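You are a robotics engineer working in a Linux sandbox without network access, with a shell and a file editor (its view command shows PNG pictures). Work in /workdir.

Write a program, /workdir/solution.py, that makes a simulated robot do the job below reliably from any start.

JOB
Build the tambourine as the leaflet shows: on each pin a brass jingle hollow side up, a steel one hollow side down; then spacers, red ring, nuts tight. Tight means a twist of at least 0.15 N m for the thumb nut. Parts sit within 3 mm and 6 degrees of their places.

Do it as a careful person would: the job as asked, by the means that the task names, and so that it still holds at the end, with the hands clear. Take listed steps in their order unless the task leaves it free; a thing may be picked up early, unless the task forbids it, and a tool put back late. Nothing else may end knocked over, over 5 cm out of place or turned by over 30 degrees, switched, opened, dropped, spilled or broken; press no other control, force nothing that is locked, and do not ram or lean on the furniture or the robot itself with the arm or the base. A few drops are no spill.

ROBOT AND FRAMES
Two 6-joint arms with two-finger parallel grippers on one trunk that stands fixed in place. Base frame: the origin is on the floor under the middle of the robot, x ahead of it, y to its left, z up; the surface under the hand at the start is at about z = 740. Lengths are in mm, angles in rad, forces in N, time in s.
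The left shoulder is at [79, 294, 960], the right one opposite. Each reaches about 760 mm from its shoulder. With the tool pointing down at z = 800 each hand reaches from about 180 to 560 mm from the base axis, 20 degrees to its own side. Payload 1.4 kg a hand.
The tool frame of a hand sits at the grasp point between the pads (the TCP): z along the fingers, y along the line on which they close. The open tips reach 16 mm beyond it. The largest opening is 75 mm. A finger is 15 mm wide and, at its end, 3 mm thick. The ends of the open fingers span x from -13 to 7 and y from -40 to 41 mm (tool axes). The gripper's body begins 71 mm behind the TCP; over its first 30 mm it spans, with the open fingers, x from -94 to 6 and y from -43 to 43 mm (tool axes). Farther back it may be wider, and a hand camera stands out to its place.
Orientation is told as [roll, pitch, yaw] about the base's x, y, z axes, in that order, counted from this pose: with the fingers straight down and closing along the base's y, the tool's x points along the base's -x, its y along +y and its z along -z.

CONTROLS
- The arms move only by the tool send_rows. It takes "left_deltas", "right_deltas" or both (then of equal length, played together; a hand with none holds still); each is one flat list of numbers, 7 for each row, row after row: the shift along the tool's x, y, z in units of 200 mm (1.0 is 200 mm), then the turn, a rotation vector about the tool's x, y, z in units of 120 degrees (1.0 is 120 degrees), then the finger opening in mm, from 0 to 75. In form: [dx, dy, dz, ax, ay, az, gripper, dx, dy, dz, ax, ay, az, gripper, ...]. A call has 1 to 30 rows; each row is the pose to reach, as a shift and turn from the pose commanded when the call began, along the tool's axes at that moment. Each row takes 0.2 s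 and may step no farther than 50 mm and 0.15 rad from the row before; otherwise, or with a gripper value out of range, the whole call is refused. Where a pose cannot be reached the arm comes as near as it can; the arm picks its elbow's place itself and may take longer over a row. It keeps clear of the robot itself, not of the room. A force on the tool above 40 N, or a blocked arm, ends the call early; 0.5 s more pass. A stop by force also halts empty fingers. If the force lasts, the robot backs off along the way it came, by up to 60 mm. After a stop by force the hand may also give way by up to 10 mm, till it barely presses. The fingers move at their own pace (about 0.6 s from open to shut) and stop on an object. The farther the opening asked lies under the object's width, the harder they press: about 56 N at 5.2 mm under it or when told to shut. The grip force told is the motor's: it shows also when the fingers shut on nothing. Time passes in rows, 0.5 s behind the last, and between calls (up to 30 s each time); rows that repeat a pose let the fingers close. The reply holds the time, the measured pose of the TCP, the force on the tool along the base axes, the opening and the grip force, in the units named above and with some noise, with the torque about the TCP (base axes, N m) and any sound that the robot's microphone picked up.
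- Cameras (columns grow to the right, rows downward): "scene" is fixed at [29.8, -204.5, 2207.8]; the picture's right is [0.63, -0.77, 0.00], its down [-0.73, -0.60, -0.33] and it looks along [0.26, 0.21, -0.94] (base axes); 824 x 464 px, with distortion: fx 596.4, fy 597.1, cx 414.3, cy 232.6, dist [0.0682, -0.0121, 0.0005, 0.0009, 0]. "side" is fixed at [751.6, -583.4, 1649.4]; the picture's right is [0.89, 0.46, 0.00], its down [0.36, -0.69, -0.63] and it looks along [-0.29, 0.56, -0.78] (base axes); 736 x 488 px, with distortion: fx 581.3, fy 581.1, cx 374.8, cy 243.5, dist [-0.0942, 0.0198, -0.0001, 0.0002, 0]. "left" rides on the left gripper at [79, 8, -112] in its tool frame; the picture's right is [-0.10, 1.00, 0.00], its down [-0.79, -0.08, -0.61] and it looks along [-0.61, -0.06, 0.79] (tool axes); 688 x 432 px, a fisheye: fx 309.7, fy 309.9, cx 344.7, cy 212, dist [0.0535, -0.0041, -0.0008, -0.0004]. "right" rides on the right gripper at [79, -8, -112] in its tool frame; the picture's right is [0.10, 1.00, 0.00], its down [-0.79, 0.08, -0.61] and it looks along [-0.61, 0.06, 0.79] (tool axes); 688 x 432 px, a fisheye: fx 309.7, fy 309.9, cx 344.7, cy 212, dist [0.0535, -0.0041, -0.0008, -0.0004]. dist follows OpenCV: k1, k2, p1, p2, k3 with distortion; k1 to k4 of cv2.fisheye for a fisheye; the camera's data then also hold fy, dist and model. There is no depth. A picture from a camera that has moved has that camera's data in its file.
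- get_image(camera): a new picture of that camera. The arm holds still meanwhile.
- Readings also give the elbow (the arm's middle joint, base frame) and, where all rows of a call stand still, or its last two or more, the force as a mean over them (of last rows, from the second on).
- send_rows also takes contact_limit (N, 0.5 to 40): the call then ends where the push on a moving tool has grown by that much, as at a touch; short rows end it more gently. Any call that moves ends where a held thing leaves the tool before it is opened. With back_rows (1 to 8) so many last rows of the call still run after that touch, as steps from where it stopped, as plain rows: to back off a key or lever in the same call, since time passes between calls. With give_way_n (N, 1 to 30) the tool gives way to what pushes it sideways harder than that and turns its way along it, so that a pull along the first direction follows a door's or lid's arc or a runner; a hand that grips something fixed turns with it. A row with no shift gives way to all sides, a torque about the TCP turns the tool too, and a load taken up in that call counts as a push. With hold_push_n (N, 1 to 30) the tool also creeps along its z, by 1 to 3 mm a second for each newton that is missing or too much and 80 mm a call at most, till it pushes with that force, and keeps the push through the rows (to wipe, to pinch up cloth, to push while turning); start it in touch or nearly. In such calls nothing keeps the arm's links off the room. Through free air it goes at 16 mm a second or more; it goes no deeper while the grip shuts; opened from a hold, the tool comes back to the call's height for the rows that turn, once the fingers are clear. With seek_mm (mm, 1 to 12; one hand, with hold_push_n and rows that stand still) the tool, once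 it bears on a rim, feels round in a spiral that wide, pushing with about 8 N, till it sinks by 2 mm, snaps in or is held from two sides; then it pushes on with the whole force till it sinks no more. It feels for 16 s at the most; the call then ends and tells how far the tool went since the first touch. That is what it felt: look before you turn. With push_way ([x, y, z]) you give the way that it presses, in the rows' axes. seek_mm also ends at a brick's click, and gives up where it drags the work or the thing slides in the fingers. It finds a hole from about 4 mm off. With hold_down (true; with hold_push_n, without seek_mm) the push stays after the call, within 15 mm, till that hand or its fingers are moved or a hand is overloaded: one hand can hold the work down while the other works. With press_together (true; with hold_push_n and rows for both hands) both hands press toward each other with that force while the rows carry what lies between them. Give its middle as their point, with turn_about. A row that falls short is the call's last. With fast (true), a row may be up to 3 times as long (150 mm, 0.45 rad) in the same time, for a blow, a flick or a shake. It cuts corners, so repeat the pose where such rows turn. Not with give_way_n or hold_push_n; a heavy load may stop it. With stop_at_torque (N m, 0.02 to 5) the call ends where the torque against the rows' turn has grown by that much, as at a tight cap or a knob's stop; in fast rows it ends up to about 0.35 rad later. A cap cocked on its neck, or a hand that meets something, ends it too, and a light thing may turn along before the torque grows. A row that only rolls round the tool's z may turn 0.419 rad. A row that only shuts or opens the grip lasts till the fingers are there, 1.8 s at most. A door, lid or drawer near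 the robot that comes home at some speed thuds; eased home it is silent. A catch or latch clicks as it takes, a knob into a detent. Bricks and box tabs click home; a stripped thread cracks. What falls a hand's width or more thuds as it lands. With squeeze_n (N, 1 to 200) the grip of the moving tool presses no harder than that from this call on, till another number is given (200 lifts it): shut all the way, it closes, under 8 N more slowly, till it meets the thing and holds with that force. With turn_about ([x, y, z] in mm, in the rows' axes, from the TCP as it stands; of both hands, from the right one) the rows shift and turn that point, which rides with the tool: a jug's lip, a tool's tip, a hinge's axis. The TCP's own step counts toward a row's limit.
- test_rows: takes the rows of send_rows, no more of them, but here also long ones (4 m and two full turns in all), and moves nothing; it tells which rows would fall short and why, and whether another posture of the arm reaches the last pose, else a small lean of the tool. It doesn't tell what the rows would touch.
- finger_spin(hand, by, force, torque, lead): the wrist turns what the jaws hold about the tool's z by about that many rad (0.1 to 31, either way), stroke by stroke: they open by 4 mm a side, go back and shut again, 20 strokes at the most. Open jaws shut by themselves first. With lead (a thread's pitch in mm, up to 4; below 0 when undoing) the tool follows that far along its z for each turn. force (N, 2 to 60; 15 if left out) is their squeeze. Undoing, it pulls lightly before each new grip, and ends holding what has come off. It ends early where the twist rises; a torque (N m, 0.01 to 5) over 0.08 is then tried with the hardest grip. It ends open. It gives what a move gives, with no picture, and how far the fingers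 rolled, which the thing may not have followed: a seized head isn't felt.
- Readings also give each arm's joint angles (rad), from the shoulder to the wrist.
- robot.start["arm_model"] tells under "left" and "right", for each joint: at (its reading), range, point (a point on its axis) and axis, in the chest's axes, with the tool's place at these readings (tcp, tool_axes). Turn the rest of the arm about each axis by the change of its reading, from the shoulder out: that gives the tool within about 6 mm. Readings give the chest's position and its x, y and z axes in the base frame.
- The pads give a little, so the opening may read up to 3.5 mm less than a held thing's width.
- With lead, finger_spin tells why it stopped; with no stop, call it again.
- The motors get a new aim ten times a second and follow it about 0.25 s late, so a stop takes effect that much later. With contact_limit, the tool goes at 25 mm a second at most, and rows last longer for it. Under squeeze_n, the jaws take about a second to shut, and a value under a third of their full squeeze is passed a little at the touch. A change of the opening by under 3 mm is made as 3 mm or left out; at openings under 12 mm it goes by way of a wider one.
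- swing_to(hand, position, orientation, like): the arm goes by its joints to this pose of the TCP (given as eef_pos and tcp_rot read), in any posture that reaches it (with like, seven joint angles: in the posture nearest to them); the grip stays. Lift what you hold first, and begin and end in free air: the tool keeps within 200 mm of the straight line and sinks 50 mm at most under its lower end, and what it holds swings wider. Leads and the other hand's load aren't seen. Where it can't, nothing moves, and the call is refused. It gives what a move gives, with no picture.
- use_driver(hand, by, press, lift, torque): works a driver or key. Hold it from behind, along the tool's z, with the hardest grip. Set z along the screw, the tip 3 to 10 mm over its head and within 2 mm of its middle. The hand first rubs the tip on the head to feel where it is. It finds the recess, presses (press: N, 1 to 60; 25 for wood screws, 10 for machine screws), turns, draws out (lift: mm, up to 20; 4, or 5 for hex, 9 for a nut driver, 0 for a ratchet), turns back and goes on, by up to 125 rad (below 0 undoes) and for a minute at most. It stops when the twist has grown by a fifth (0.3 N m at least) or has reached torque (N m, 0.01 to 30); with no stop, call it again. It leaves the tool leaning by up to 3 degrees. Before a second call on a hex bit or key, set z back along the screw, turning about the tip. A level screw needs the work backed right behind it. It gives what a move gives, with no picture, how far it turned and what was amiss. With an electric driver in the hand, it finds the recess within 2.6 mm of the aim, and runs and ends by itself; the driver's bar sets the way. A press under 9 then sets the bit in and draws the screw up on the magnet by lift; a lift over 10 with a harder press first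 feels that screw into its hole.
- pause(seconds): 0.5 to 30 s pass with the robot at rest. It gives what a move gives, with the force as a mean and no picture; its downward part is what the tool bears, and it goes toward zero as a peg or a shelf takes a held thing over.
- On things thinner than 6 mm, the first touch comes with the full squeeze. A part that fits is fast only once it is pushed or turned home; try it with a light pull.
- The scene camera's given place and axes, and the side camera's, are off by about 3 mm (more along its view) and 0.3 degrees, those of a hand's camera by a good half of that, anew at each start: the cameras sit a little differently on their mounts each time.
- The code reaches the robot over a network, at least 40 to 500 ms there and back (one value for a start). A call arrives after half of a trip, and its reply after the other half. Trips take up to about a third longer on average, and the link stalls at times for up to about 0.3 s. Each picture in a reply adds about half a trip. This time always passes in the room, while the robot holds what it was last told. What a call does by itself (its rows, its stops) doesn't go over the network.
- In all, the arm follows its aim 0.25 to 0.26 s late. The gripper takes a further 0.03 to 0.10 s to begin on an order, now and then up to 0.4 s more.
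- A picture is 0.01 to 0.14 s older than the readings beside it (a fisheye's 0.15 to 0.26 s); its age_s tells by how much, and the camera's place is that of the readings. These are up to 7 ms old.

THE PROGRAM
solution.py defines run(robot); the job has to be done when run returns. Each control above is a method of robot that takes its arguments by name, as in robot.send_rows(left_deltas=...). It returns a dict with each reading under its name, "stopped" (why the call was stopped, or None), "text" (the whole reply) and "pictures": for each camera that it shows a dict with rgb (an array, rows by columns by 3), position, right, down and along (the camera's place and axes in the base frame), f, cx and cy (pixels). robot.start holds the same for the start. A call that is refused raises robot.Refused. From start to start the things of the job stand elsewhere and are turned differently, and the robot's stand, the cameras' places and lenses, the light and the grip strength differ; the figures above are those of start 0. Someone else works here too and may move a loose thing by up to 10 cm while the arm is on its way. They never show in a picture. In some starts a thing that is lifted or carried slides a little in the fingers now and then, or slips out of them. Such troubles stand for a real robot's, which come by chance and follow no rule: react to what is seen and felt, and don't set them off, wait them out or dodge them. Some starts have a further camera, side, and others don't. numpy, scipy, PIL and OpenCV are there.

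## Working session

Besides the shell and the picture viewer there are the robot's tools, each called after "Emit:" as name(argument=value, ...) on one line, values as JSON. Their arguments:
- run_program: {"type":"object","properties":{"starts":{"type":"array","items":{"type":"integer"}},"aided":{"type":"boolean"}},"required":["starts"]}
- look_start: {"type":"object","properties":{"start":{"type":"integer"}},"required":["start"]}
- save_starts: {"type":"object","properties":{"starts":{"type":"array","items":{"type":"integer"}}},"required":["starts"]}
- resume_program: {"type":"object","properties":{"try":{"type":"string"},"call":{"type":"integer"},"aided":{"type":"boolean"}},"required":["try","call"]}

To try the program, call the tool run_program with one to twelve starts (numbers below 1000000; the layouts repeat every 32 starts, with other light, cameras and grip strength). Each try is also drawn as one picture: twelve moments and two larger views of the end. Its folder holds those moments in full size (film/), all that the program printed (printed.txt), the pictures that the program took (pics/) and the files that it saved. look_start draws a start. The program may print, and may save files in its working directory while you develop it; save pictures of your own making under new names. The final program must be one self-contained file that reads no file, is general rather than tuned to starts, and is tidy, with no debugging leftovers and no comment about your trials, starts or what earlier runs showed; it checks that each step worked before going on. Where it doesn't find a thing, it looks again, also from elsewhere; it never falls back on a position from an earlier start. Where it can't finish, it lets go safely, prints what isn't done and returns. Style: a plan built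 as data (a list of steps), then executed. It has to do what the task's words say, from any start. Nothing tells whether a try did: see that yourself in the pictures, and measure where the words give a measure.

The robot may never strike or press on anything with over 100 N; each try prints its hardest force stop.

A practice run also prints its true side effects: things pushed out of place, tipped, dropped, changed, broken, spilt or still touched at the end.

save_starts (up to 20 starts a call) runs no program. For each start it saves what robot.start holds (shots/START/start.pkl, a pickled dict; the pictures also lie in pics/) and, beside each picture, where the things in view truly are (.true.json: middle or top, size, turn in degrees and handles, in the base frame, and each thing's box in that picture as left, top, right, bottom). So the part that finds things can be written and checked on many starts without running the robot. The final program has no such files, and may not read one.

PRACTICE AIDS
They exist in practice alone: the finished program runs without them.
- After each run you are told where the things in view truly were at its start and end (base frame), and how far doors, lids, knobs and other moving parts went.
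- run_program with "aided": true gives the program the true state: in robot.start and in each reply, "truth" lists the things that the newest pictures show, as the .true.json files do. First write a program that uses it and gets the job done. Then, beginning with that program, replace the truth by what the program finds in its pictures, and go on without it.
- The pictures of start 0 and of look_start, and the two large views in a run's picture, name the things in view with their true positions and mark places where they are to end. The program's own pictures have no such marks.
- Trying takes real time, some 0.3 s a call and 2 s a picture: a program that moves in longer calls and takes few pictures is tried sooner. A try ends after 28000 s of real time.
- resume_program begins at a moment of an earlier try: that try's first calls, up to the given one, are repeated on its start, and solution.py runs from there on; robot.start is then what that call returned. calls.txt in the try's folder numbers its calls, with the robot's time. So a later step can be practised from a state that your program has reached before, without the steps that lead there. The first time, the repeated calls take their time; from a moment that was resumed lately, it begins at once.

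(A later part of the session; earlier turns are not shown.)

```bash
cd /workdir && cat src/70_rings.py src/80_nuts.py src/90_plan.py
```

```text
# ------------------------------------------------------------------------------ handling the two rings

HOME = np.array([343.0, 38.0, TABLE])  # where both hands reach every post of the ring
BETWEEN_POSTS = (np.arange(9) + 0.5) * POST_STEP
HOLES = BOLT_CIRCLE * ray(np.array(STUDS) * POST_STEP)


def hand_for(held, pose):
    """The tool's pose at which what it holds has this pose."""
    R = pose.R @ held.R.T
    return pose.t - R @ held.t, R


class Ringwork(Handwork):
    """Moving the rings, and putting the red one on."""

    def ring_grips(self, pose):
        """Ways of holding a ring by its wall (its pose in the left hand), the easiest first."""
        arm, around, options = self.left, self.obstacles(pose.t, pose.t), []
        for angle, side in itertools.product(BETWEEN_POSTS, (1, -1)):
            for lean in LEANS[::2]:
                R = attitude(pose.yaw + angle + side * np.pi / 2, lean)
                p = pose.place(BOLT_CIRCLE * ray(angle) + (2 + tip_drop(R)) * UP) - R @ PAD
                q = arm.at_ease(p, R, 0.12)
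                if q is not None:
                    options.append((arm.crowding(q, 46, around) + 8 * lean + 0.5 * abs(q[5]), within((p, R), pose)))
                    break
        return [grip for cost, grip in sorted(options, key=lambda option: option[0]) if cost < 20]

    def lift_ring(self, kind, pose, grip):
        """Take a ring by its wall and lift it."""
        arm = self.left
        outline, test, marks = self.ring_model() if kind == "pin ring" else (RED_OUTLINE, red_edge, hole_marks)
        p, R = hand_for(grip, pose)
        self.make_room_for(arm)
        arm.follow(arm.route(arm.upward(arm.reach(p, R), 45)[-1]), grip=75)
        seen = fit(arm.look(), outline, test, pose, [0.005, 0.005, 0.03, 6, 6, 4], (12, 6, 3, 2, 2), extra=marks)
        say("  lift", kind, round(seen.share, 2), seen.count, seen.t - pose.t, "lean", round(lean_of(R), 2))  # DEV
        if seen.share < 0.55 or seen.count < 30:
            raise Trouble(f"the {kind} is not where it was")
        pose = Pose(seen.t, level(seen).R)
        p, R = hand_for(grip, pose)
        for _ in range(3):
            arm.approach(p + UP, R, grip=48)
            if np.abs(arm.pose()[0] - p - UP).max() < 2:
                break
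        arm.dip(PAD, pose.t[2] + tip_drop(R) - 2, relax=True)
        say("  tips", arm.point(PAD)[2] - tip_drop(R) - pose.t[2], arm.force)  # DEV
        held = within(arm.pose(), pose)
        arm.set_grip(0, squeeze_n=200)
        say("  closed", arm.opening)  # DEV
        if abs(arm.opening - RING_OUT + RING_IN + 1) > 3:
            self.let_go(arm, 30)
            raise Trouble(f"the fingers missed the {kind}")
        arm.held = kind, held
        self.forget(kind, pose.t)
        arm.rise(18, 6)

    def clear_place(self, pose, dislike):
        """The least disliked place to which a ring can be moved; small parts that lie there are put aside."""
        small = [(kind, place) for kind in ("spacer", "nut") for place in self.loose[kind]]
        points, room = self.room([(pose.t, 125)] + [(place, 30) for _, place in small])
        cost = dislike(points) + 10 * np.clip(122 - room, 0, None)
        for _, place in small:
            cost += 25 * (norm(points[..., :2] - place[:2], axis=2) < 135)
        home = at_height(points[np.unravel_index(cost.argmin(), cost.shape)], TABLE)
        say("home", home, cost.min())  # DEV
        for kind, place in small:
            if gap(place, home) < 135:
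                self.fetch(self.left, kind, place)
                self.put_down(self.left, self.free_place(place, [home, pose.t, self.ring.t]))
        return home

    def carry_ring(self, kind, pose, home):
        """Move a ring to a bare place, one stud or wide hole pointing ahead if it can be; gives its new pose."""
        arm = self.left
        for grip in self.ring_grips(pose):
            options = []
            for twist in np.arange(-3, 3.1, 0.15):
                goal = Pose(home, turn(twist * UP) @ pose.R)
                q = arm.at_ease(*hand_for(grip, goal), 0.2)
                if q is not None:
                    askew = abs(wrap(goal.yaw - 0.2, 3 * POST_STEP))
                    options.append((arm.crowding(q, 40, self.obstacles(home, pose.t)) + abs(twist) + 6 * askew,
                                    twist, goal))
            if options and min(options)[0] < 9:
                break
        else:
            raise Trouble(f"the {kind} is out of reach")
        self.lift_ring(kind, pose, grip)
        grip = arm.held[1]
        p, R = hand_for(grip, min(options)[2])
        arm.approach(p + 6 * UP, R, learn=False)
        arm.dip(np.zeros(3), p[2] - 3)
        pose = level(carried(arm.pose(), grip))
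        self.let_go(arm, 22)
        return pose

    def learn_ring(self):
        self.overview()
        self.ring = self.study(self.left, 4, 6.0)
        self.loose["pin ring"] = []

    def bring_ring_home(self):
        """Move the pin ring to where both hands reach its posts."""
        self.note(self.look_down(self.left, HOME + [0, 90, 0]), HOME, 300.0, ["spacer", "nut"])
        home = self.clear_place(self.ring, lambda points: norm((points - HOME)[..., :2] * [1.0, 0.8], axis=2)
                                + 10 * np.clip(HOME[0] - 5 - points[..., 0], 0, None))
        self.ring_lost = True
        self.ring = turned_like(self.carry_ring("pin ring", self.ring, home), 0.2, 3 * POST_STEP)
        self.ring_lost = False

    def learn_arm(self, side):
        arm = self.left if side == "left" else self.right
        self.ring = self.study(arm, 7, 4.0 if side == "left" else 1.5)

    def capping_turn(self, grip):
        """With the red ring held so: (cost, number of posts by which to turn it onto the studs), or None."""
        arm, options = self.left, []
        rim = self.ring.t + BOLT_CIRCLE * ray(np.arange(18) * np.pi / 9) + RED_SEAT * UP
        for posts in STUDS:
            p, R = hand_for(grip, Pose(self.ring.t + STUD_TOP * UP, self.ring.R @ turn(posts * POST_STEP * UP)))
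            q = arm.at_ease(p, R, 0.2)
            if q is not None:
                options.append((arm.crowding(q, 40, []) - arm.would_see(rim, p, R).sum(), posts))
        return min(options) if options and min(options)[0] < 0 else None

    def take_red_ring(self):
        """Pick up the red ring with the hand upright; if it lies too far off for that, bring it nearer first."""
        arm = self.left
        for _ in range(2):
            pose = self.locate(arm, "red ring", self.find(arm, "red ring"))
            grips = [(self.capping_turn(grip), grip) for grip in self.ring_grips(pose) if lean_of(grip.R) < 0.3]
            grips = [(how[0] + 10 * lean_of(grip.R), grip) for how, grip in grips if how]
            if grips:
                return self.lift_ring("red ring", pose, min(grips, key=lambda option: option[0])[1])
            self.overview()
            home = self.clear_place(pose, lambda points: (
                0.3 * norm(points - pose.t, axis=2) + 3 * np.clip(330 - points[..., 0], 0, None)
                + 3 * np.clip(norm((points - arm.shoulder)[..., :2], axis=2) - 430, 0, None)
                + 10 * np.clip(235 - norm(points - self.ring.t, axis=2), 0, None)))
            self.loose["red ring"] = [self.carry_ring("red ring", pose, home).t]
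        raise Trouble("the red ring cannot be taken upright")

    def see_red_ring(self):
        """A picture from the left hand, and the pose in it of the red ring that the hand holds."""
        arm = self.left
        view = arm.look()
        red = fit(view, RED_OUTLINE, red_edge, carried(view.tool, arm.held[1]), [0.05, 0.05, 0.05, 4, 4, 4],
                  (16, 9, 5, 3, 2, 2), extra=hole_marks)
        say("    red", round(red.share, 2), red.count, len(hole_marks(view, red)), within(view.tool, red).t - arm.held[1].t, turn_of(within(view.tool, red).R @ arm.held[1].R.T) * 57.3, "tilt", red.R[:2, 2] * 57.3)  # DEV
        if red.share < 0.6 or red.count < 50:
            raise Trouble("the red ring does not show in the hand")
        arm.held = "red ring", within(view.tool, red)
        return view, red

    def ring_below(self):
        """The tambourine's pose from a picture past the held red ring, its studs in the order of the wide holes."""
        view, red = self.see_red_ring()
        for angle in np.arange(24) * np.pi / 12:
            view.cover(view.free, red.place(np.array([
                r * ray(angle + more) + z * UP for r in (RING_IN, RING_OUT + 1) for more in (0, np.pi / 12)
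                for z in (0, RED_HEIGHT)])), 2)
        ring = self.see_ring(view, covered=True) or self.lose_ring()
        a, b = truth_of(view, "top ring", red.t), truth_of(view, "pin ring", red.t)  # DEV
        record(arm='left', kind="red ring", call=CALLS[0], p=view.p, R=view.R, tool=view.tool, opening=22, seen=red, ring=ring, fitted=[list(f) for f in self.fitted], a=a, b=b, capped=False)  # DEV
        if a and b:  # DEV
            say("    TRUTH red", red.place(5 * UP) - ring.place(23 * UP) - (np.array(a["centre"]) - b["centre"]), round(np.degrees(wrap(red.yaw - ring.yaw - np.radians(a["yaw"] - b["yaw"]), 3 * POST_STEP)), 1), a["tilt"])  # DEV
        return turned_like(Pose(ring.t, ring.R), red.yaw, 3 * POST_STEP)

    def cap(self):
        """Put the red ring on, its wide holes over the studs."""
        arm = self.left
        if not arm.held:
            self.take_red_ring()
        how = self.capping_turn(arm.held[1])
        if how is None:
            raise Trouble("the red ring cannot be held over the studs")
        below = Pose(self.ring.t, self.ring.R @ turn(how[1] * POST_STEP * UP))
        self.make_room_for(arm)
        for attempt in range(14):
            touch = arm.reach(*hand_for(arm.held[1], Pose(below.place(STUD_TOP * UP), below.R)))
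            lift = (16 if attempt else 30) / arm.rates(touch, arm.held[1].t)[2, 1]
            arm.approach(*arm.pose(touch + SHOULDER * lift), drop=15)
            below = self.ring_below()
            holes, tips = arm.held[1].place(HOLES), below.place(HOLES + STUD_TOP * UP)
            q = arm.swing_onto(holes, tips)
            misses = arm.point(holes, q) - tips
            say("   hover", (q - arm.q)[FINE] * 1000, misses.ravel())  # DEV
            if norm(misses[:, :2], axis=1).max() > 0.55 + 0.04 * attempt or np.abs(misses[:, 2]).max() > 2:
                continue
            arm.line_up(holes, tips)
            say("   lined", (arm.point(holes, arm.swing_onto(holes, tips, [1])) - tips).ravel())  # DEV
            for push in (10, 14):
                arm.dip(arm.held[1].t, tips[:, 2].mean() - push)
                depths = (tips - self.see_red_ring()[1].place(HOLES))[:, 2]
                say("   dipped", push, depths, (arm.point(arm.held[1].place(HOLES)) - below.place(HOLES))[:, :2].ravel(), arm.force)  # DEV
                if not 1.0 < depths.min() < 4:
                    break
            if depths.min() >= 4:
                break
            arm.dip(arm.held[1].t, tips[:, 2].mean() + 14, relax=True)
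        else:
            raise Trouble("the red ring does not go onto the studs")
        arm.move(*hand_for(arm.held[1], Pose(below.place((RED_SEAT - 2) * UP), below.R)), 3)
        say("   lowered", (self.see_red_ring()[1].place(HOLES) - below.place(HOLES)).ravel(), arm.force)  # DEV
        self.let_go(arm, 20)
        self.capped = True
        self.check_cap()

    def check_cap(self):
        """See that the red ring lies level on the spacers."""
        self.left.rise(30, settle=4)
        view = self.left.look()
        outline, test, marks = self.ring_model()
        pose = fit(view, outline, test, self.ring, [0.05, 0.05, 0.03, 5, 5, 6], (12, 7, 4, 3, 2, 2), extra=marks)
        say("   capped", round(pose.share, 2), pose.count, len(marks(view, pose)), pose.t - self.ring.t, turn_of(pose.R @ self.ring.R.T) * 57.3)  # DEV
        if pose.share < 0.55 or max(pose.post(index, 0)[2] for index in STUDS) > TABLE + 4.5:
            raise Trouble("the red ring does not lie on the spacers")
        self.ring = level(pose)


# ----------------------------------------------------------------------------------------- the nuts

NUT = PARTS["nut"]
NUT_STARTED = STUD_TOP - NUT.mouth - 3.3  # height of a nut that rests on the start of its thread
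NUT_IN_HAND = np.array([0.0, 0.0, 13.0])
TIGHT = 0.33  # twist (N m) to be read at the wrist; this allows for what the joints' friction adds


def heading_of(arm):
    return bearing(-arm.pose()[1][:, 0])


def clockwise(start, end):
    """The clockwise turn from one heading to another."""
    return (start - end + 1) % (2 * np.pi) - 1


class Nutwork(Ringwork):
    """Screwing the nuts down, stroke by stroke."""

    def __init__(self, robot):
        super().__init__(robot)
        self.tight = set()

    def see_nut(self, index, height):
        """Where a picture from the left hand shows the nut on a stud, and its height; it was about this high."""
        view = self.left.look()
        ring = self.see_ring(view) or self.lose_ring()
        for start, loose in itertools.product((height, NUT.seat, NUT.seat + 3, NUT_STARTED + 3), (False, True)):
            seen = see_part(view, "nut", Pose(ring.post(index, start)), *(
                ([0.1, 0.1, 0.01, 1, 1, 2], WIDE) if loose else ([0.01, 0.01, 0.01, 0.2, 0.2, 2], (4, 3, 2, 2))))
            say("   nut", round(seen.share, 2), seen.count, seen.t - ring.post(index, 0), within(view.tool, seen).t, ring.t, "yaw %.1f" % np.degrees(ring.yaw))  # DEV
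            if seen.share > 0.6:
                return seen.t, seen.t[2] - ring.t[2]
        if not coverage(view, "dark", Pose(ring.post(index, STUD_TOP + 6)), 4, 9) > 0.6:
            self.fitted[index].remove("nut")
        raise Trouble(f"no nut shows on stud {index}")

    def stroke_range(self, centre):
        """The first and the last heading of the longest stroke that the left hand can make about a nut."""
        arm, runs = self.left, [[]]
        facing = bearing(centre - arm.shoulder)
        for heading in facing + np.arange(1.8, -1.81, -0.1):
            R = attitude(heading, 0)
            q = arm.at_ease(centre - R @ NUT_IN_HAND, R, 0.07, 6)
            if q is not None and arm.crowding(q, 44, []) < 3:
                runs[-1].append(heading)
            else:
                runs.append([])
        run = max(runs, key=len)
        if len(run) < 6:
            raise Trouble("a nut is out of reach")
        return run[0], run[-1]

    def grip_nut(self, index, centre, height, heading):
        """Shut the left hand on the nut on a stud. Gives the nut's place and its height as they are seen."""
        arm, R = self.left, attitude(heading, 0)
        for slack in (1.0, 1.1, 1.2, 1.3, 1.4, 1.5):
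            arm.approach(centre - R @ NUT_IN_HAND, R, drop=12, grip=44)
            centre, height = self.see_nut(index, height)
            if (np.abs(within(arm.pose(), Pose(centre)).t - NUT_IN_HAND) < slack * np.array([2.5, 3, 3.5])).all():
                arm.set_grip(0, squeeze_n=200)
                if abs(arm.opening - 2 * NUT.radius + 1) > 3:
                    break
                return centre, height
        raise Trouble(f"the fingers miss the nut on stud {index}")

    def turn_nut(self, local, last, press, drag=0.0):
        """Turn the held nut, bearing on it, till the hand has the last heading; tells if it met resistance."""
        arm = self.left
        path = arm.circle(arm.point(local), clockwise(heading_of(arm), last), drag - UP)
        arm.follow([arm.q] * 2, settle=0, press=press)
        stopped = not path or arm.follow(path, settle=0, press=press, stop_at_torque=0.14)["stopped"]
        say("   stroke", len(path), press, drag, arm.force, arm.torque * 100, bool(stopped))  # DEV
        return stopped

    def tighten(self, local, last):
        """Turn the held nut on in small steps, pressing so that the tambourine stays; tells if it got tight."""
        arm, twists = self.left, [0.0]
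        for q in arm.circle(arm.point(local), max(clockwise(heading_of(arm), last), 0), np.zeros(3), 0.1):
            arm.follow([q], settle=0, press=14)
            arm.play([arm.aim] * 3)
            twists.append(arm.torque[2])
            say("   twist %.2f %.0f" % (twists[-1], 1000 * (arm.q - q)[5]), arm.force, arm.point(local) - arm.point(local, q))  # DEV
            if np.mean(twists[-2:]) > TIGHT:
                return True
            if sum(twist > 0.2 for twist in twists) > 5:
                return np.median(twists[-4:]) > 0.8 * TIGHT
        return False

    def release_nut(self, local, heading):
        """Let go of a nut on its stud and lift the hand, turning it back to this heading."""
        arm = self.left
        arm.shift(np.zeros(6), hold=1)
        arm.set_grip(44, 3)
        arm.follow(arm.circle(arm.point(local), -clockwise(heading, heading_of(arm)), 14 * UP, 0.28), settle=0,
                   fast=True)

    def take_upright(self):
        """Pick up a nut with the hand upright; one that lies too far off for that is brought nearer first."""
        arm = self.left
        place = self.find(arm, "nut")
        for _ in range(3):
            self.fetch(arm, "nut", place)
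            if lean_of(arm.held[1].R) < 0.04:
                return
            place = self.free_place(arm.pose()[0], [self.ring.t])
            self.put_down(arm, place)
        raise Trouble("no nut can be taken upright")

    def start_nut(self, index):
        """Set a nut on a stud and give it its first turn."""
        arm = self.left
        if not arm.held:
            self.take_upright()
        first, last = self.stroke_range(self.ring.post(index, NUT_STARTED))
        self.thread(arm, index)
        local, arm.held = arm.held[1].t * [1, 0, 1], None
        self.fitted[index].append("nut")
        self.turn_nut(local, last, 6)
        self.release_nut(local, first)

    def fasten(self, index):
        """Screw a nut onto a stud till it is tight. The strokes also keep the stud where the hand turns freely."""
        arm = self.left
        if "nut" not in self.fitted[index]:
            self.start_nut(index)
        self.make_room_for(arm)
        height = NUT_STARTED
        centre = self.ring.post(index, height)
        keep = centre - max(0.0, gap(centre, arm.shoulder) - 430) * ray(bearing(centre - arm.shoulder))
        for _ in range(40):
            first, last = self.stroke_range(centre)
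            centre, height = self.grip_nut(index, centre, height, first)
            local = within(arm.pose(), Pose(centre)).t * [1, 0, 1]
            drag = at_height(keep - centre, 0) * min(0.7, 8 / (gap(keep, centre) + 1e-6))
            if height < NUT.seat + 1:
                tight = (index in self.tight or self.turn_nut(local, last, 10)) and self.tighten(local, last)
                if tight:
                    self.tight.add(index)
                    return self.release_nut(local, heading_of(arm))
            elif height < NUT_STARTED - 1.5:
                self.turn_nut(local, last, 1.5, drag)
            else:
                self.turn_nut(local, last, 6)
            self.release_nut(local, first)
        raise Trouble(f"the nut on stud {index} does not get tight")


# ----------------------------------------------------------------------------------------- the plan

class Job(Nutwork):
    """All the steps of the job, and the way back to a known state after one has gone wrong."""

    def stand_back(self):
        """Free the hands from what they do not carry, and lift them."""
        for arm in (self.left, self.right):
            if arm.held and arm.opening < 4:
                arm.held = None
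            if arm.pose()[0][2] < CROSSING - 25:
                if not arm.held and arm.grip < 1:
                    self.let_go(arm, 20)
                else:
                    arm.rise(30, 8)

    def recover(self):
        """Take stock after a step has gone wrong."""
        self.stand_back()
        self.overview()
        if self.ring and self.ring_lost:
            seen = self.loose["red ring" if self.capped else "pin ring"]
            place = min(seen, key=lambda place: gap(place, self.ring.t), default=self.ring.t)
            arm = self.right if self.left.held and gap(place, self.right.shoulder) < 560 else self.left
            self.ring = self.locate(arm, "pin ring", place)
            self.ring_lost = False

    def finish(self):
        self.overview()


Step = namedtuple("Step", "what action arguments")
ATTEMPTS = 5
PLAN = [
    Step("find the pin ring", Job.learn_ring, ()),
    Step("move the pin ring within reach of both hands", Job.bring_ring_home, ()),
    *(Step(f"calibrate the {side} arm on the pin ring", Job.learn_arm, (side,)) for side in ("left", "right")),
    *(Step(f"put a {kind} on pin {index}", Job.slip_on, (kind, index))
      for kind in ("brass jingle", "steel jingle") for index in PINS),
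    *(Step(f"put a spacer on stud {index}", Job.slip_on, ("spacer", index)) for index in STUDS),
    Step("put the red ring on", Job.cap, ()),
    *(Step(f"screw a nut tight on stud {index}", Job.fasten, (index,)) for index in STUDS),
    *(Step(f"try the nut on stud {index} again", Job.fasten, (index,)) for index in STUDS),
    Step("draw the hands back", Job.finish, ()),
]


def perform(job, step):
    """Carry out a step, taking stock and trying again where it goes wrong; tells whether it worked."""
    for attempt in range(ATTEMPTS):
        say("STEP", step.what, attempt, "call", CALLS[0])  # DEV
        try:
            if attempt:
                job.recover()
            step.action(job, *step.arguments)
            return True
        except (Trouble, job.robot.Refused) as trouble:
            print(f"{step.what}: {trouble}")
            say("TROUBLE", trouble)  # DEV
    return False


def run(robot):
    job = Job(robot)
    for number, step in enumerate(PLAN):
        if not perform(job, step):
            job.stand_back()
            print("not done:", "; ".join(step.what for step in PLAN[number:]))
            return
    print("the tambourine is built")
```

```bash
cd /workdir && cat dev/xc.py dev/xr.py dev/y1.py dev/ed.py dev/sum.sh; cat build.sh
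```

```text
import pickle,traceback,copy,os
LOG=open('log.txt','w'); CLOCK=[0]; CALLS=[0]; RECORDS=[]
def say(*a): print(f'{CLOCK[0]:.0f}',*a,file=LOG,flush=True)
np.set_printoptions(precision=1,suppress=True,linewidth=200)
def plain(x): return dict(t=x.t,R=x.R) if isinstance(x,Pose) else x
def record(**k):
    RECORDS.append({a:plain(b) for a,b in k.items()}); pickle.dump(RECORDS,open('records.pkl','wb'))
def truth_of(v,name,near):
    c=[t for t in (v.truth or []) if t['name']==name]
    return min(c,key=lambda t:gap(t['centre'],near)) if c else None
class Counting:
    def __init__(s,r): s.r=r; s.start=r.start; s.Refused=r.Refused
    def __getattr__(s,n):
        f=getattr(s.r,n)
        def g(*a,**k):
            CALLS[0]+=1
            return f(*a,**k)
        return g
def freeze(x):
    if isinstance(x,Counting): return ('ROBOT',)
    if isinstance(x,(Pose,View,Chain,Arm,Bench)):
        d=dict(x.__dict__)
        if isinstance(x,View):
            d.pop('colours',None); d.pop('slopes',None) 
            if d['image'].ndim==3:
                d['image']=cv2.imencode('.jpg',d['image'].astype(np.uint8))[1].tobytes(); d['free']=cv2.imencode('.png',d['free'].astype(np.uint8))[1].tobytes(); d['matness']=cv2.imencode('.jpg',np.clip(d['matness']*30+170,0,255).astype(np.uint8))[1].tobytes()
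        return ('OBJ',type(x).__name__,freeze(d))
    if isinstance(x,dict): return {k:freeze(v) for k,v in x.items()}
    if isinstance(x,list): return [freeze(v) for v in x]
    if isinstance(x,Sighting): return ('SIG',[freeze(v) for v in x])
    if isinstance(x,tuple): return ('TUP',[freeze(v) for v in x])
    return x
def thaw(x,robot):
    if isinstance(x,tuple):
        if x[0]=='ROBOT': return robot
        if x[0]=='SIG': return Sighting(*(thaw(v,robot) for v in x[1]))
        if x[0]=='TUP': return tuple(thaw(v,robot) for v in x[1])
        o=object.__new__(globals()[x[1]]); o.__dict__.update(thaw(x[2],robot))
        if x[1]=='View':
            if isinstance(o.image,bytes):
                o.image,o.free,o.matness=(cv2.imdecode(np.frombuffer(b,np.uint8),-1) for b in(o.image,o.free,o.matness)); o.matness=(o.matness-170.)/30
            for k in('image','free','matness'): setattr(o,k,getattr(o,k).astype(np.float32))
        return o
    if isinstance(x,dict): return {k:thaw(v,robot) for k,v in x.items()}
    if isinstance(x,list): return [thaw(v,robot) for v in x]
    return x
def save(J,name):
    pickle.dump((CALLS[0],freeze(J)),open(f'state_{name}.pkl','wb')); say('SAVED',name,'call',CALLS[0])
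def load(robot,path):
    CALLS[0],f=pickle.load(open(path,'rb')); return thaw(f,robot)
def attempt(f,*a,n=3):
    for k in range(n):
        say('STEP',f.__name__,a,k,'call',CALLS[0])
        try: return f(*a) or True
        except Trouble as e: say('TROUBLE',e)
def upgrade(J):
    for k,v in dict(ring_lost=False,tight=set(),mirages={k:[] for k in LOOKS},unsure=set()).items(): J.__dict__.setdefault(k,v)
    for a in(J.left,J.right): a.__dict__.setdefault('wall',NEAREST_WALL)
    return J
def run(robot):
    robot=Counting(robot); first=0
    s=open('/workdir/dev/from.txt').read().split()
    if s:
        J=load(robot,f'/workdir/runs/{s[0]}/state_{s[1]}.pkl'); first=int(s[2]) if len(s)>2 else int(s[1]); upgrade(J)
    else: J=Job(robot)
    last=int(s[3]) if len(s)>3 else 99
    for n,step in enumerate(PLAN):
        if n<first or n>last: continue
        if n==4: save(J,'home')
        if n>0: save(J,n)
        if not perform(J,step):
            J.stand_back(); say('GAVE UP',n); return
    say('DONE')
class Dropping(Counting):
    at=None
    def send_rows(s,**k):
        CALLS[0]+=1
        if s.at is not None:
            key=[n for n in k if n.endswith('_deltas')][0]; D=np.reshape(k[key],(-1,7)); n=max(1,int(s.at*(len(D)-8))); D=D[:n+3].copy(); D[n:,6]=s.op; k[key]=D.ravel().tolist(); s.at=None
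            r=s.r.send_rows(**k); r=dict(r); r['stopped']='the held thing left the tool'; return r
        return s.r.send_rows(**k)
def peeks(J,arm,place):
    facing=bearing(place-arm.shoulder); out=[]
    for turned in (0.8,-0.8,0):
        for lean,t in itertools.product(LEANS,(turned,turned*.6,turned*.3)):
            R=attitude(facing+t,lean); p=at_height(place,TABLE+62)-R@PAD; q=arm.at_ease(p,R,.1,8)
            if q is not None and arm.crowding(q,75,[])<5: out.append((p,R)); break
    return out
def run(robot):
    rng=np.random.default_rng(int(abs(robot.start['left_eef_pos'][0]*10+robot.start['right_eef_pos'][1]*77)))
    robot=Dropping(robot); J=Job(robot)
    for step in PLAN[:4]:
        if not perform(J,step): return
    save(J,'home'); D=[]
    for kind in ['brass jingle','steel jingle']*3+['spacer','nut']*2:
        try:
            index=int(rng.choice(PINS if 'jingle' in kind else STUDS))
            if kind=='nut': arm=J.left; J.fetch(arm,kind,J.find(arm,kind))
            else: arm=J.take_for(kind,index)
            robot.at=rng.uniform(); robot.op=2*PARTS[kind].radius+12
            try: J.hover(arm,index)
            except Trouble as e: say('T',e)
            at=arm.pose()[0]; robot.at=None; J.stand_back()
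            known={k:list(v) for k,v in J.loose.items()}
            J.overview()
            new=[p for p in J.loose[kind] if all(gap(p,o)>18 for o in known[kind]+[d['place'] for d in D if d['kind']==kind])]
            place=min(new,key=lambda p:gap(p,at)) if new else at_height(at,TABLE)
            r=robot.get_image(camera='scene'); T=[t for t in r['truth'] if t['name']==kind and not('jingle' in kind and t['tilt']==0 and abs(t['centre'][2]-761)<2)]
            T=[t for t in T if all(d['t'] is None or gap(t['centre'],d['t']['centre'])>8 for d in D)]
            t=min(T,key=lambda t:gap(t['centre'],at)) if T and 'jingle' in kind else None
            say('DROP',kind,at,place,bool(new),t and (t['centre'],t['tilt'],t['foot_top_z']))
            if t: place=at_height(t['centre'],TABLE)
            arm=min((J.left,J.right),key=lambda a:gap(a.shoulder,place)); vs=[]
            for p,R in peeks(J,arm,place):
                arm.approach(p,R,grip=75); v=arm.look(); vs.append(dict(call=CALLS[0],p=v.p,R=v.R,tool=v.tool,opening=75,truth=v.truth))
            D.append(dict(kind=kind,at=at,place=place,t=t,views=vs,found=bool(new),ring=plain(J.ring),scene=r['truth'])); pickle.dump(D,open('drops.pkl','wb'))
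            J.loose=known
        except (Trouble,robot.Refused) as e:
            say('TROUBLE',e); robot.at=None
            try: J.stand_back()
            except Trouble: pass
    save(J,'end')
def sub(f,*pairs):
    s=open(f).read()
    for a,b in pairs:
        assert a in s,(f,a); s=s.replace(a,b)
    open(f,'w').write(s)
def cut(f,a,b,new=''):
    s=open(f).read(); i=s.index(a); j=s.index(b,i) if b else len(s); open(f,'w').write(s[:i]+new+s[j:])
#!/bin/sh
grep -E "STEP|TROUBLE|TRUTH|dip|contact|fetch|home|SAVED|ADRIFT" runs/$1/log.txt | cut -c1-${2:-130}
#!/bin/sh
cd /workdir; cat src/*.py "$@" > solution.py; python -m py_compile solution.py
```

```bash
cd /workdir && ls runs | tail -40 | tr '\n' ' '; for s in 3 9 5; do echo == $s; awk '/STEP put the red ring on 0/{f=1} f' runs/033_start$s/log.txt | grep -v "approach\|nudge\|    ring \|sight" | cut -c1-170 | head -34; done
```

```text
022_start28 023_start28 024_start28 025_start28 026_start28 027_start28 028_start28 029_start28 030_start101 030_start102 031_start101 031_start102 031_start103 031_start104 031_start4 031_start8 032_start0 032_start10 032_start13 032_start14 032_start19 032_start2 032_start3 032_start5 032_start7 032_start9 033_start0 033_start1 033_start10 033_start11 033_start15 033_start16 033_start17 033_start2 033_start3 033_start5 033_start7 033_start9 034_start4 035_start4 == 3
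989 STEP put the red ring on 0 call 416
997 holes [ 1.  0.  5. 16. 10. 12. 22.  2.  0.] [0, 1, 2, 3, 4, 5, 6, 7, 8] [ 24.6 -16.6  -8. ]
1004 holes [ 6. 13. 12. 15. 28. 10.  4.] [0, 3, 4, 5, 6, 7, 8] [18.1 -7.6 -9.1]
1008   lift red ring 0.98 346 [ 0.2  0.4 -0.6] lean 0.0
1014   tips -0.5883500181164436 [ 0.5 -0.6  1.8]
1016   closed 22.6
1026     red 0.93 284 6 [-1.1  2.   0.2] [-0.1 -0.1 -0.2] tilt [-4.5  2.5]
1026     TRUTH red [-1.1 -0.7 -0.9] 0.2 5
1026    hover [86.5 12.8 -9.8] [-0.1 -0.3 -5.4  0.6 -1.1 -2.1  0.9 -0.1 -3.5]
1031     red 0.95 287 6 [0. 0. 0.] [0. 0. 0.] tilt [-2.4  1.3]
1031     TRUTH red [-0.2 -0.2 -0.1] -0.2 3
1031    hover [ 54.2 -13.2  -1.1] [ 0.  -0.2 -2.   0.4 -0.7 -3.5  0.7 -0.1 -2.3]
1036     red 0.96 291 6 [0. 0. 0.] [-0.  0.  0.] tilt [-2.3  1.4]
1036     TRUTH red [-0.4  0.  -0.1] 0.2 3
1036    hover [ 51.  -15.7  -6.5] [ 0.  -0.2 -1.2  0.4 -0.6 -3.3  0.6 -0.1 -2.4]
1040     red 0.94 284 6 [ 0.  -0.   0.1] [-0. -0.  0.] tilt [-2.1  1. ]
1040     TRUTH red [-0.5 -0.2 -0.2] 0.0 2
1040    hover [43.1  1.3 -1.1] [-0.  -0.  -1.1  0.1 -0.2 -0.3  0.1 -0.  -0.2]
1047    lined [ 0.  -0.1 -3.5  0.5 -0.7 -2.8  0.8 -0.  -2.9]
1049     red 0.92 271 6 [ 0.1  0.  -0.2] [ 0.1  0.1 -0. ] tilt [ 0.7 -0.6]
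1049    dipped 10 [9.3 9.7 7.4] [-1.4  1.  -1.1  0.6 -0.9  1.1] [-2.1  1.4  1.2]
1053     red 0.88 255 6 [ 0.1 -0.1 -1.2] [ 0.9 -0.6  0. ] tilt [1.2 1.7]
1053    lowered [-1.5 -1.  37.4 -1.3 -1.4 32.2 -1.2 -1.  33.6] [1.3 1.7 1.6]
1060    capped 0.91 333 7 [-1.3 -2.   3.7] [-4.1  1.4  0.2]
1060 TROUBLE the red ring does not lie on the spacers
1060 STEP put the red ring on 1 call 447
1065 overview {'red ring': [[335.0, 43.0]], 'nut': [[406.0, 343.0], [541.0, 176.0], [422.0, 184.0]]}
1075 holes [ 8. 12. 15. 16.  8.  8.] [1, 2, 4, 5, 7, 8] [ 0. -6.  6.]
1082 holes [ 7.  9. 55. 18. 15. 26.  6.] [1, 2, 3, 4, 5, 6, 7] [ 57.1 -38.6 -29.5]
1086   lift red ring 0.37 122 [ 2.3  1.  22.6] lean 0.0
1086 TROUBLE the red ring is not where it was
1086 STEP put the red ring on 2 call 456
1092 overview {'red ring': [[335.0, 43.0]], 'nut': [[406.0, 343.0], [541.0, 176.0], [422.0, 184.0]]}
1102 holes [12. 15. 15. 16.  8.  8.] [1, 2, 4, 5, 7, 8] [ 0. -4.  4.]
== 9
864 STEP put the red ring on 0 call 373
871 holes [ 0.  4.  0.  0. 22. 11. 16.  0.] [0, 1, 2, 3, 4, 6, 7, 8] [-17.5  35.8 -10.2]
877 holes [ 3.  2.  7. 22. 16.  8.] [0, 1, 3, 4, 5, 8] [-17.2   9.4   0.2]
888 holes [ 0.  0.  0.  2. 22. 12.] [0, 1, 2, 3, 4, 5] [ -8.9  15.1 -11.5]
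894   lift red ring 0.95 320 [ 1.6  1.1 -1.3] lean 0.0
910   tips -0.14797686830672774 [-1.3 -0.4  1.4]
912   closed 22.7
920     red 0.98 299 4 [-0.   1.4  0.6] [-0.6 -0.2 -0.3] tilt [-3.7  0.9]
920     TRUTH red [-0.2  0.4 -0.6] -0.7 4
920    hover [ 67.5 -11.5   2.7] [-0.7  1.   3.9 -0.9  0.   4.   0.   0.3  3. ]
924     red 0.95 296 4 [ 0.  0. -0.] [ 0.  0. -0.] tilt [-2.   0.8]
924     TRUTH red [ 0.1  0.7 -0.4] -0.9 2
924    hover [32.5 -5.1  3.1] [-0.5  0.8  3.  -0.7  0.   2.2  0.   0.2  2.9]
929     red 0.96 297 4 [-0.  0.  0.] [-0.  0. -0.] tilt [-2.  1.]
929     TRUTH red [ 0.6  1.4 -0.5] -1.1 2
929    hover [38.2 -0.4  3.7] [-0.2  0.3  1.3 -0.3  0.   1.1  0.   0.1  1.2]
934    lined [-0.3  0.1  1.9 -0.3  0.1  1.7 -0.3  0.1  2.1]
936     red 0.98 298 4 [-0.1 -0.  -0. ] [ 0.1 -0.1 -0.1] tilt [ 0.7 -0.4]
936    dipped 10 [10.1  7.9  9.4] [-1.4  1.7 -1.5  1.5 -1.3  1.6] [-2.2  0.6  0.3]
939     red 0.98 298 4 [ 0. -0. -0.] [ 0.   0.2 -0. ] tilt [ 0.7 -0.1]
939    lowered [-0.8  0.4 34.5 -0.8  0.4 36.4 -0.8  0.4 35.7] [ 1.2 -0.1  7.7]
947    capped 0.97 334 6 [-2.4  1.6  3.3] [ 2.9  2.7 -0.1]
947 TROUBLE the red ring does not lie on the spacers
947 STEP put the red ring on 1 call 405
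950 overview {'red ring': [[351.0, 39.0]], 'nut': [[503.0, 242.0], [408.0, 218.0], [322.0, 317.0]]}
960 holes [ 6. 10. 32. 14. 10.  0.  0.] [1, 2, 3, 4, 5, 7, 8] [ 20.  -10.5 -14. ]
966 holes [ 9. 31. 56.  9.] [1, 3, 6, 7] [ 47. -47.   0.]
970   lift red ring 0.02 7 [ 1.2  0.8 -1.4] lean 0.0
970 TROUBLE the red ring is not where it was
970 STEP put the red ring on 2 call 414
976 overview {'red ring': [[351.0, 39.0]], 'nut': [[503.0, 242.0], [408.0, 219.0], [322.0, 317.0]]}
985 holes [10. 12. 31. 14. 10. 51.  0.  0.] [1, 2, 3, 4, 5, 6, 7, 8] [ 64.5 -34.  -31.6]
990   lift red ring 0.01 5 [-0.5  1.5 -4.4] lean 0.0
990 TROUBLE the red ring is not where it was
== 5
865 STEP put the red ring on 0 call 359
877 holes [ 0.  0.  0. 17. 12. 19.  0.  0.] [0, 1, 2, 3, 5, 6, 7, 8] [ 30.   -9.8 -15.5]
883 holes [14.  0. 15.  9. 15. 12.  7.] [0, 2, 3, 4, 5, 7, 8] [ 17.1  -0.8 -15.1]
887   lift red ring 0.94 312 [-0.3 -0.3 -4.7] lean 0.0
893   tips 1.202257838012656 [-1.7 -0.1  1. ]
895   closed 22.6
899 ADRIFT left stopped in row 5 (left hand): the held thing left the tool; the commanded pose is now the measured one "ight_elbow: [45.0, -289.0, 1221.0]\nleft joints al
899 TROUBLE the left hand stopped: stopped in row 5 (left hand): the held thing left the tool; the commanded pose is now the measured one
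899 STEP put the red ring on 1 call 371
903 overview {'red ring': [[567.0, 244.0]], 'nut': [[536.0, 493.0], [517.0, 401.0], [321.0, 200.0]]}
913 holes [ 1.  0.  0. 17. 22.  2.  0.] [0, 1, 2, 3, 6, 7, 8] [ 38.5  -9.5 -10.4]
919 holes [12.  0. 15. 11. 16. 13.  8.] [0, 2, 3, 4, 5, 7, 8] [ 14.    1.1 -14.9]
923   lift red ring 0.94 312 [-1.2 -1.1 -4.7] lean 0.0
929   tips 1.2120331853978996 [-1.3  0.3  1.1]
931   closed 22.6
942     red 0.88 271 5 [-0.2 -0.7 -0.2] [ 0.2  1.4 -0.1] tilt [-3.7  1.6]
942     TRUTH red [-0.8  0.6 -0.1] 0.3 4
942    hover [91.2  9.2 -9.9] [ 0.2 -0.3 -6.8  0.5 -1.1 -5.2  1.1 -0.5 -1.7]
947     red 0.88 268 5 [ 0.   0.3 -0.2] [-0.1  0.1  0.1] tilt [-2.3  1.6]
947     TRUTH red [-0.2 -0.4  0.1] -0.4 3
947    hover [53.2  2.3  3.5] [ 0.2 -0.2 -3.3  0.4 -0.7 -3.2  0.7 -0.3 -2.6]
951     red 0.89 271 5 [ 0. -0.  0.] [-0.  0.  0.] tilt [-2.3  1.5]
951     TRUTH red [-0.8 -0.5 -0.7] -0.2 3
951    hover [49.9  3.1 -0.2] [ 0.1 -0.2 -3.2  0.3 -0.6 -2.5  0.6 -0.2 -2.3]
956     red 0.88 266 5 [ 0.  0. -0.] [-0.  0. -0.] tilt [-2.4  1.4]
956     TRUTH red [-1.3  0.1 -1.2] 0.6 3
956    hover [ 41.4  -7.  -10.4] [ 0.  -0.  -0.5  0.1 -0.1 -0.3  0.1 -0.1 -1.4]
965    lined [ 0.   0.1 -1.3  0.2 -0.3 -0.7  0.5  0.1 -1.8]
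967     red 0.89 270 5 [ 0.1  0.  -0.4] [ 0.2  0.2 -0. ] tilt [ 0.5 -0.2]
967    dipped 10 [0.9 2.1 0.8] [-2.   2.1 -1.9  1.6 -1.6  2. ] [-0.8  1.1  3.7]
974     red 0.87 264 5 [ 0.  -0.1  0.1] [0.  0.  0.1] tilt [-2.1  1.5]
974     TRUTH red [-1.  -1.1 -1.3] -0.3 3
974    hover [42.5  3.8  5. ] [ 0.  -0.  -1.2  0.1 -0.2 -0.2  0.1 -0.1 -0.6]
976    lined [-0.1  0.3 -0.7  0.1 -0.2  0.3  0.4  0.2 -0.3]
```

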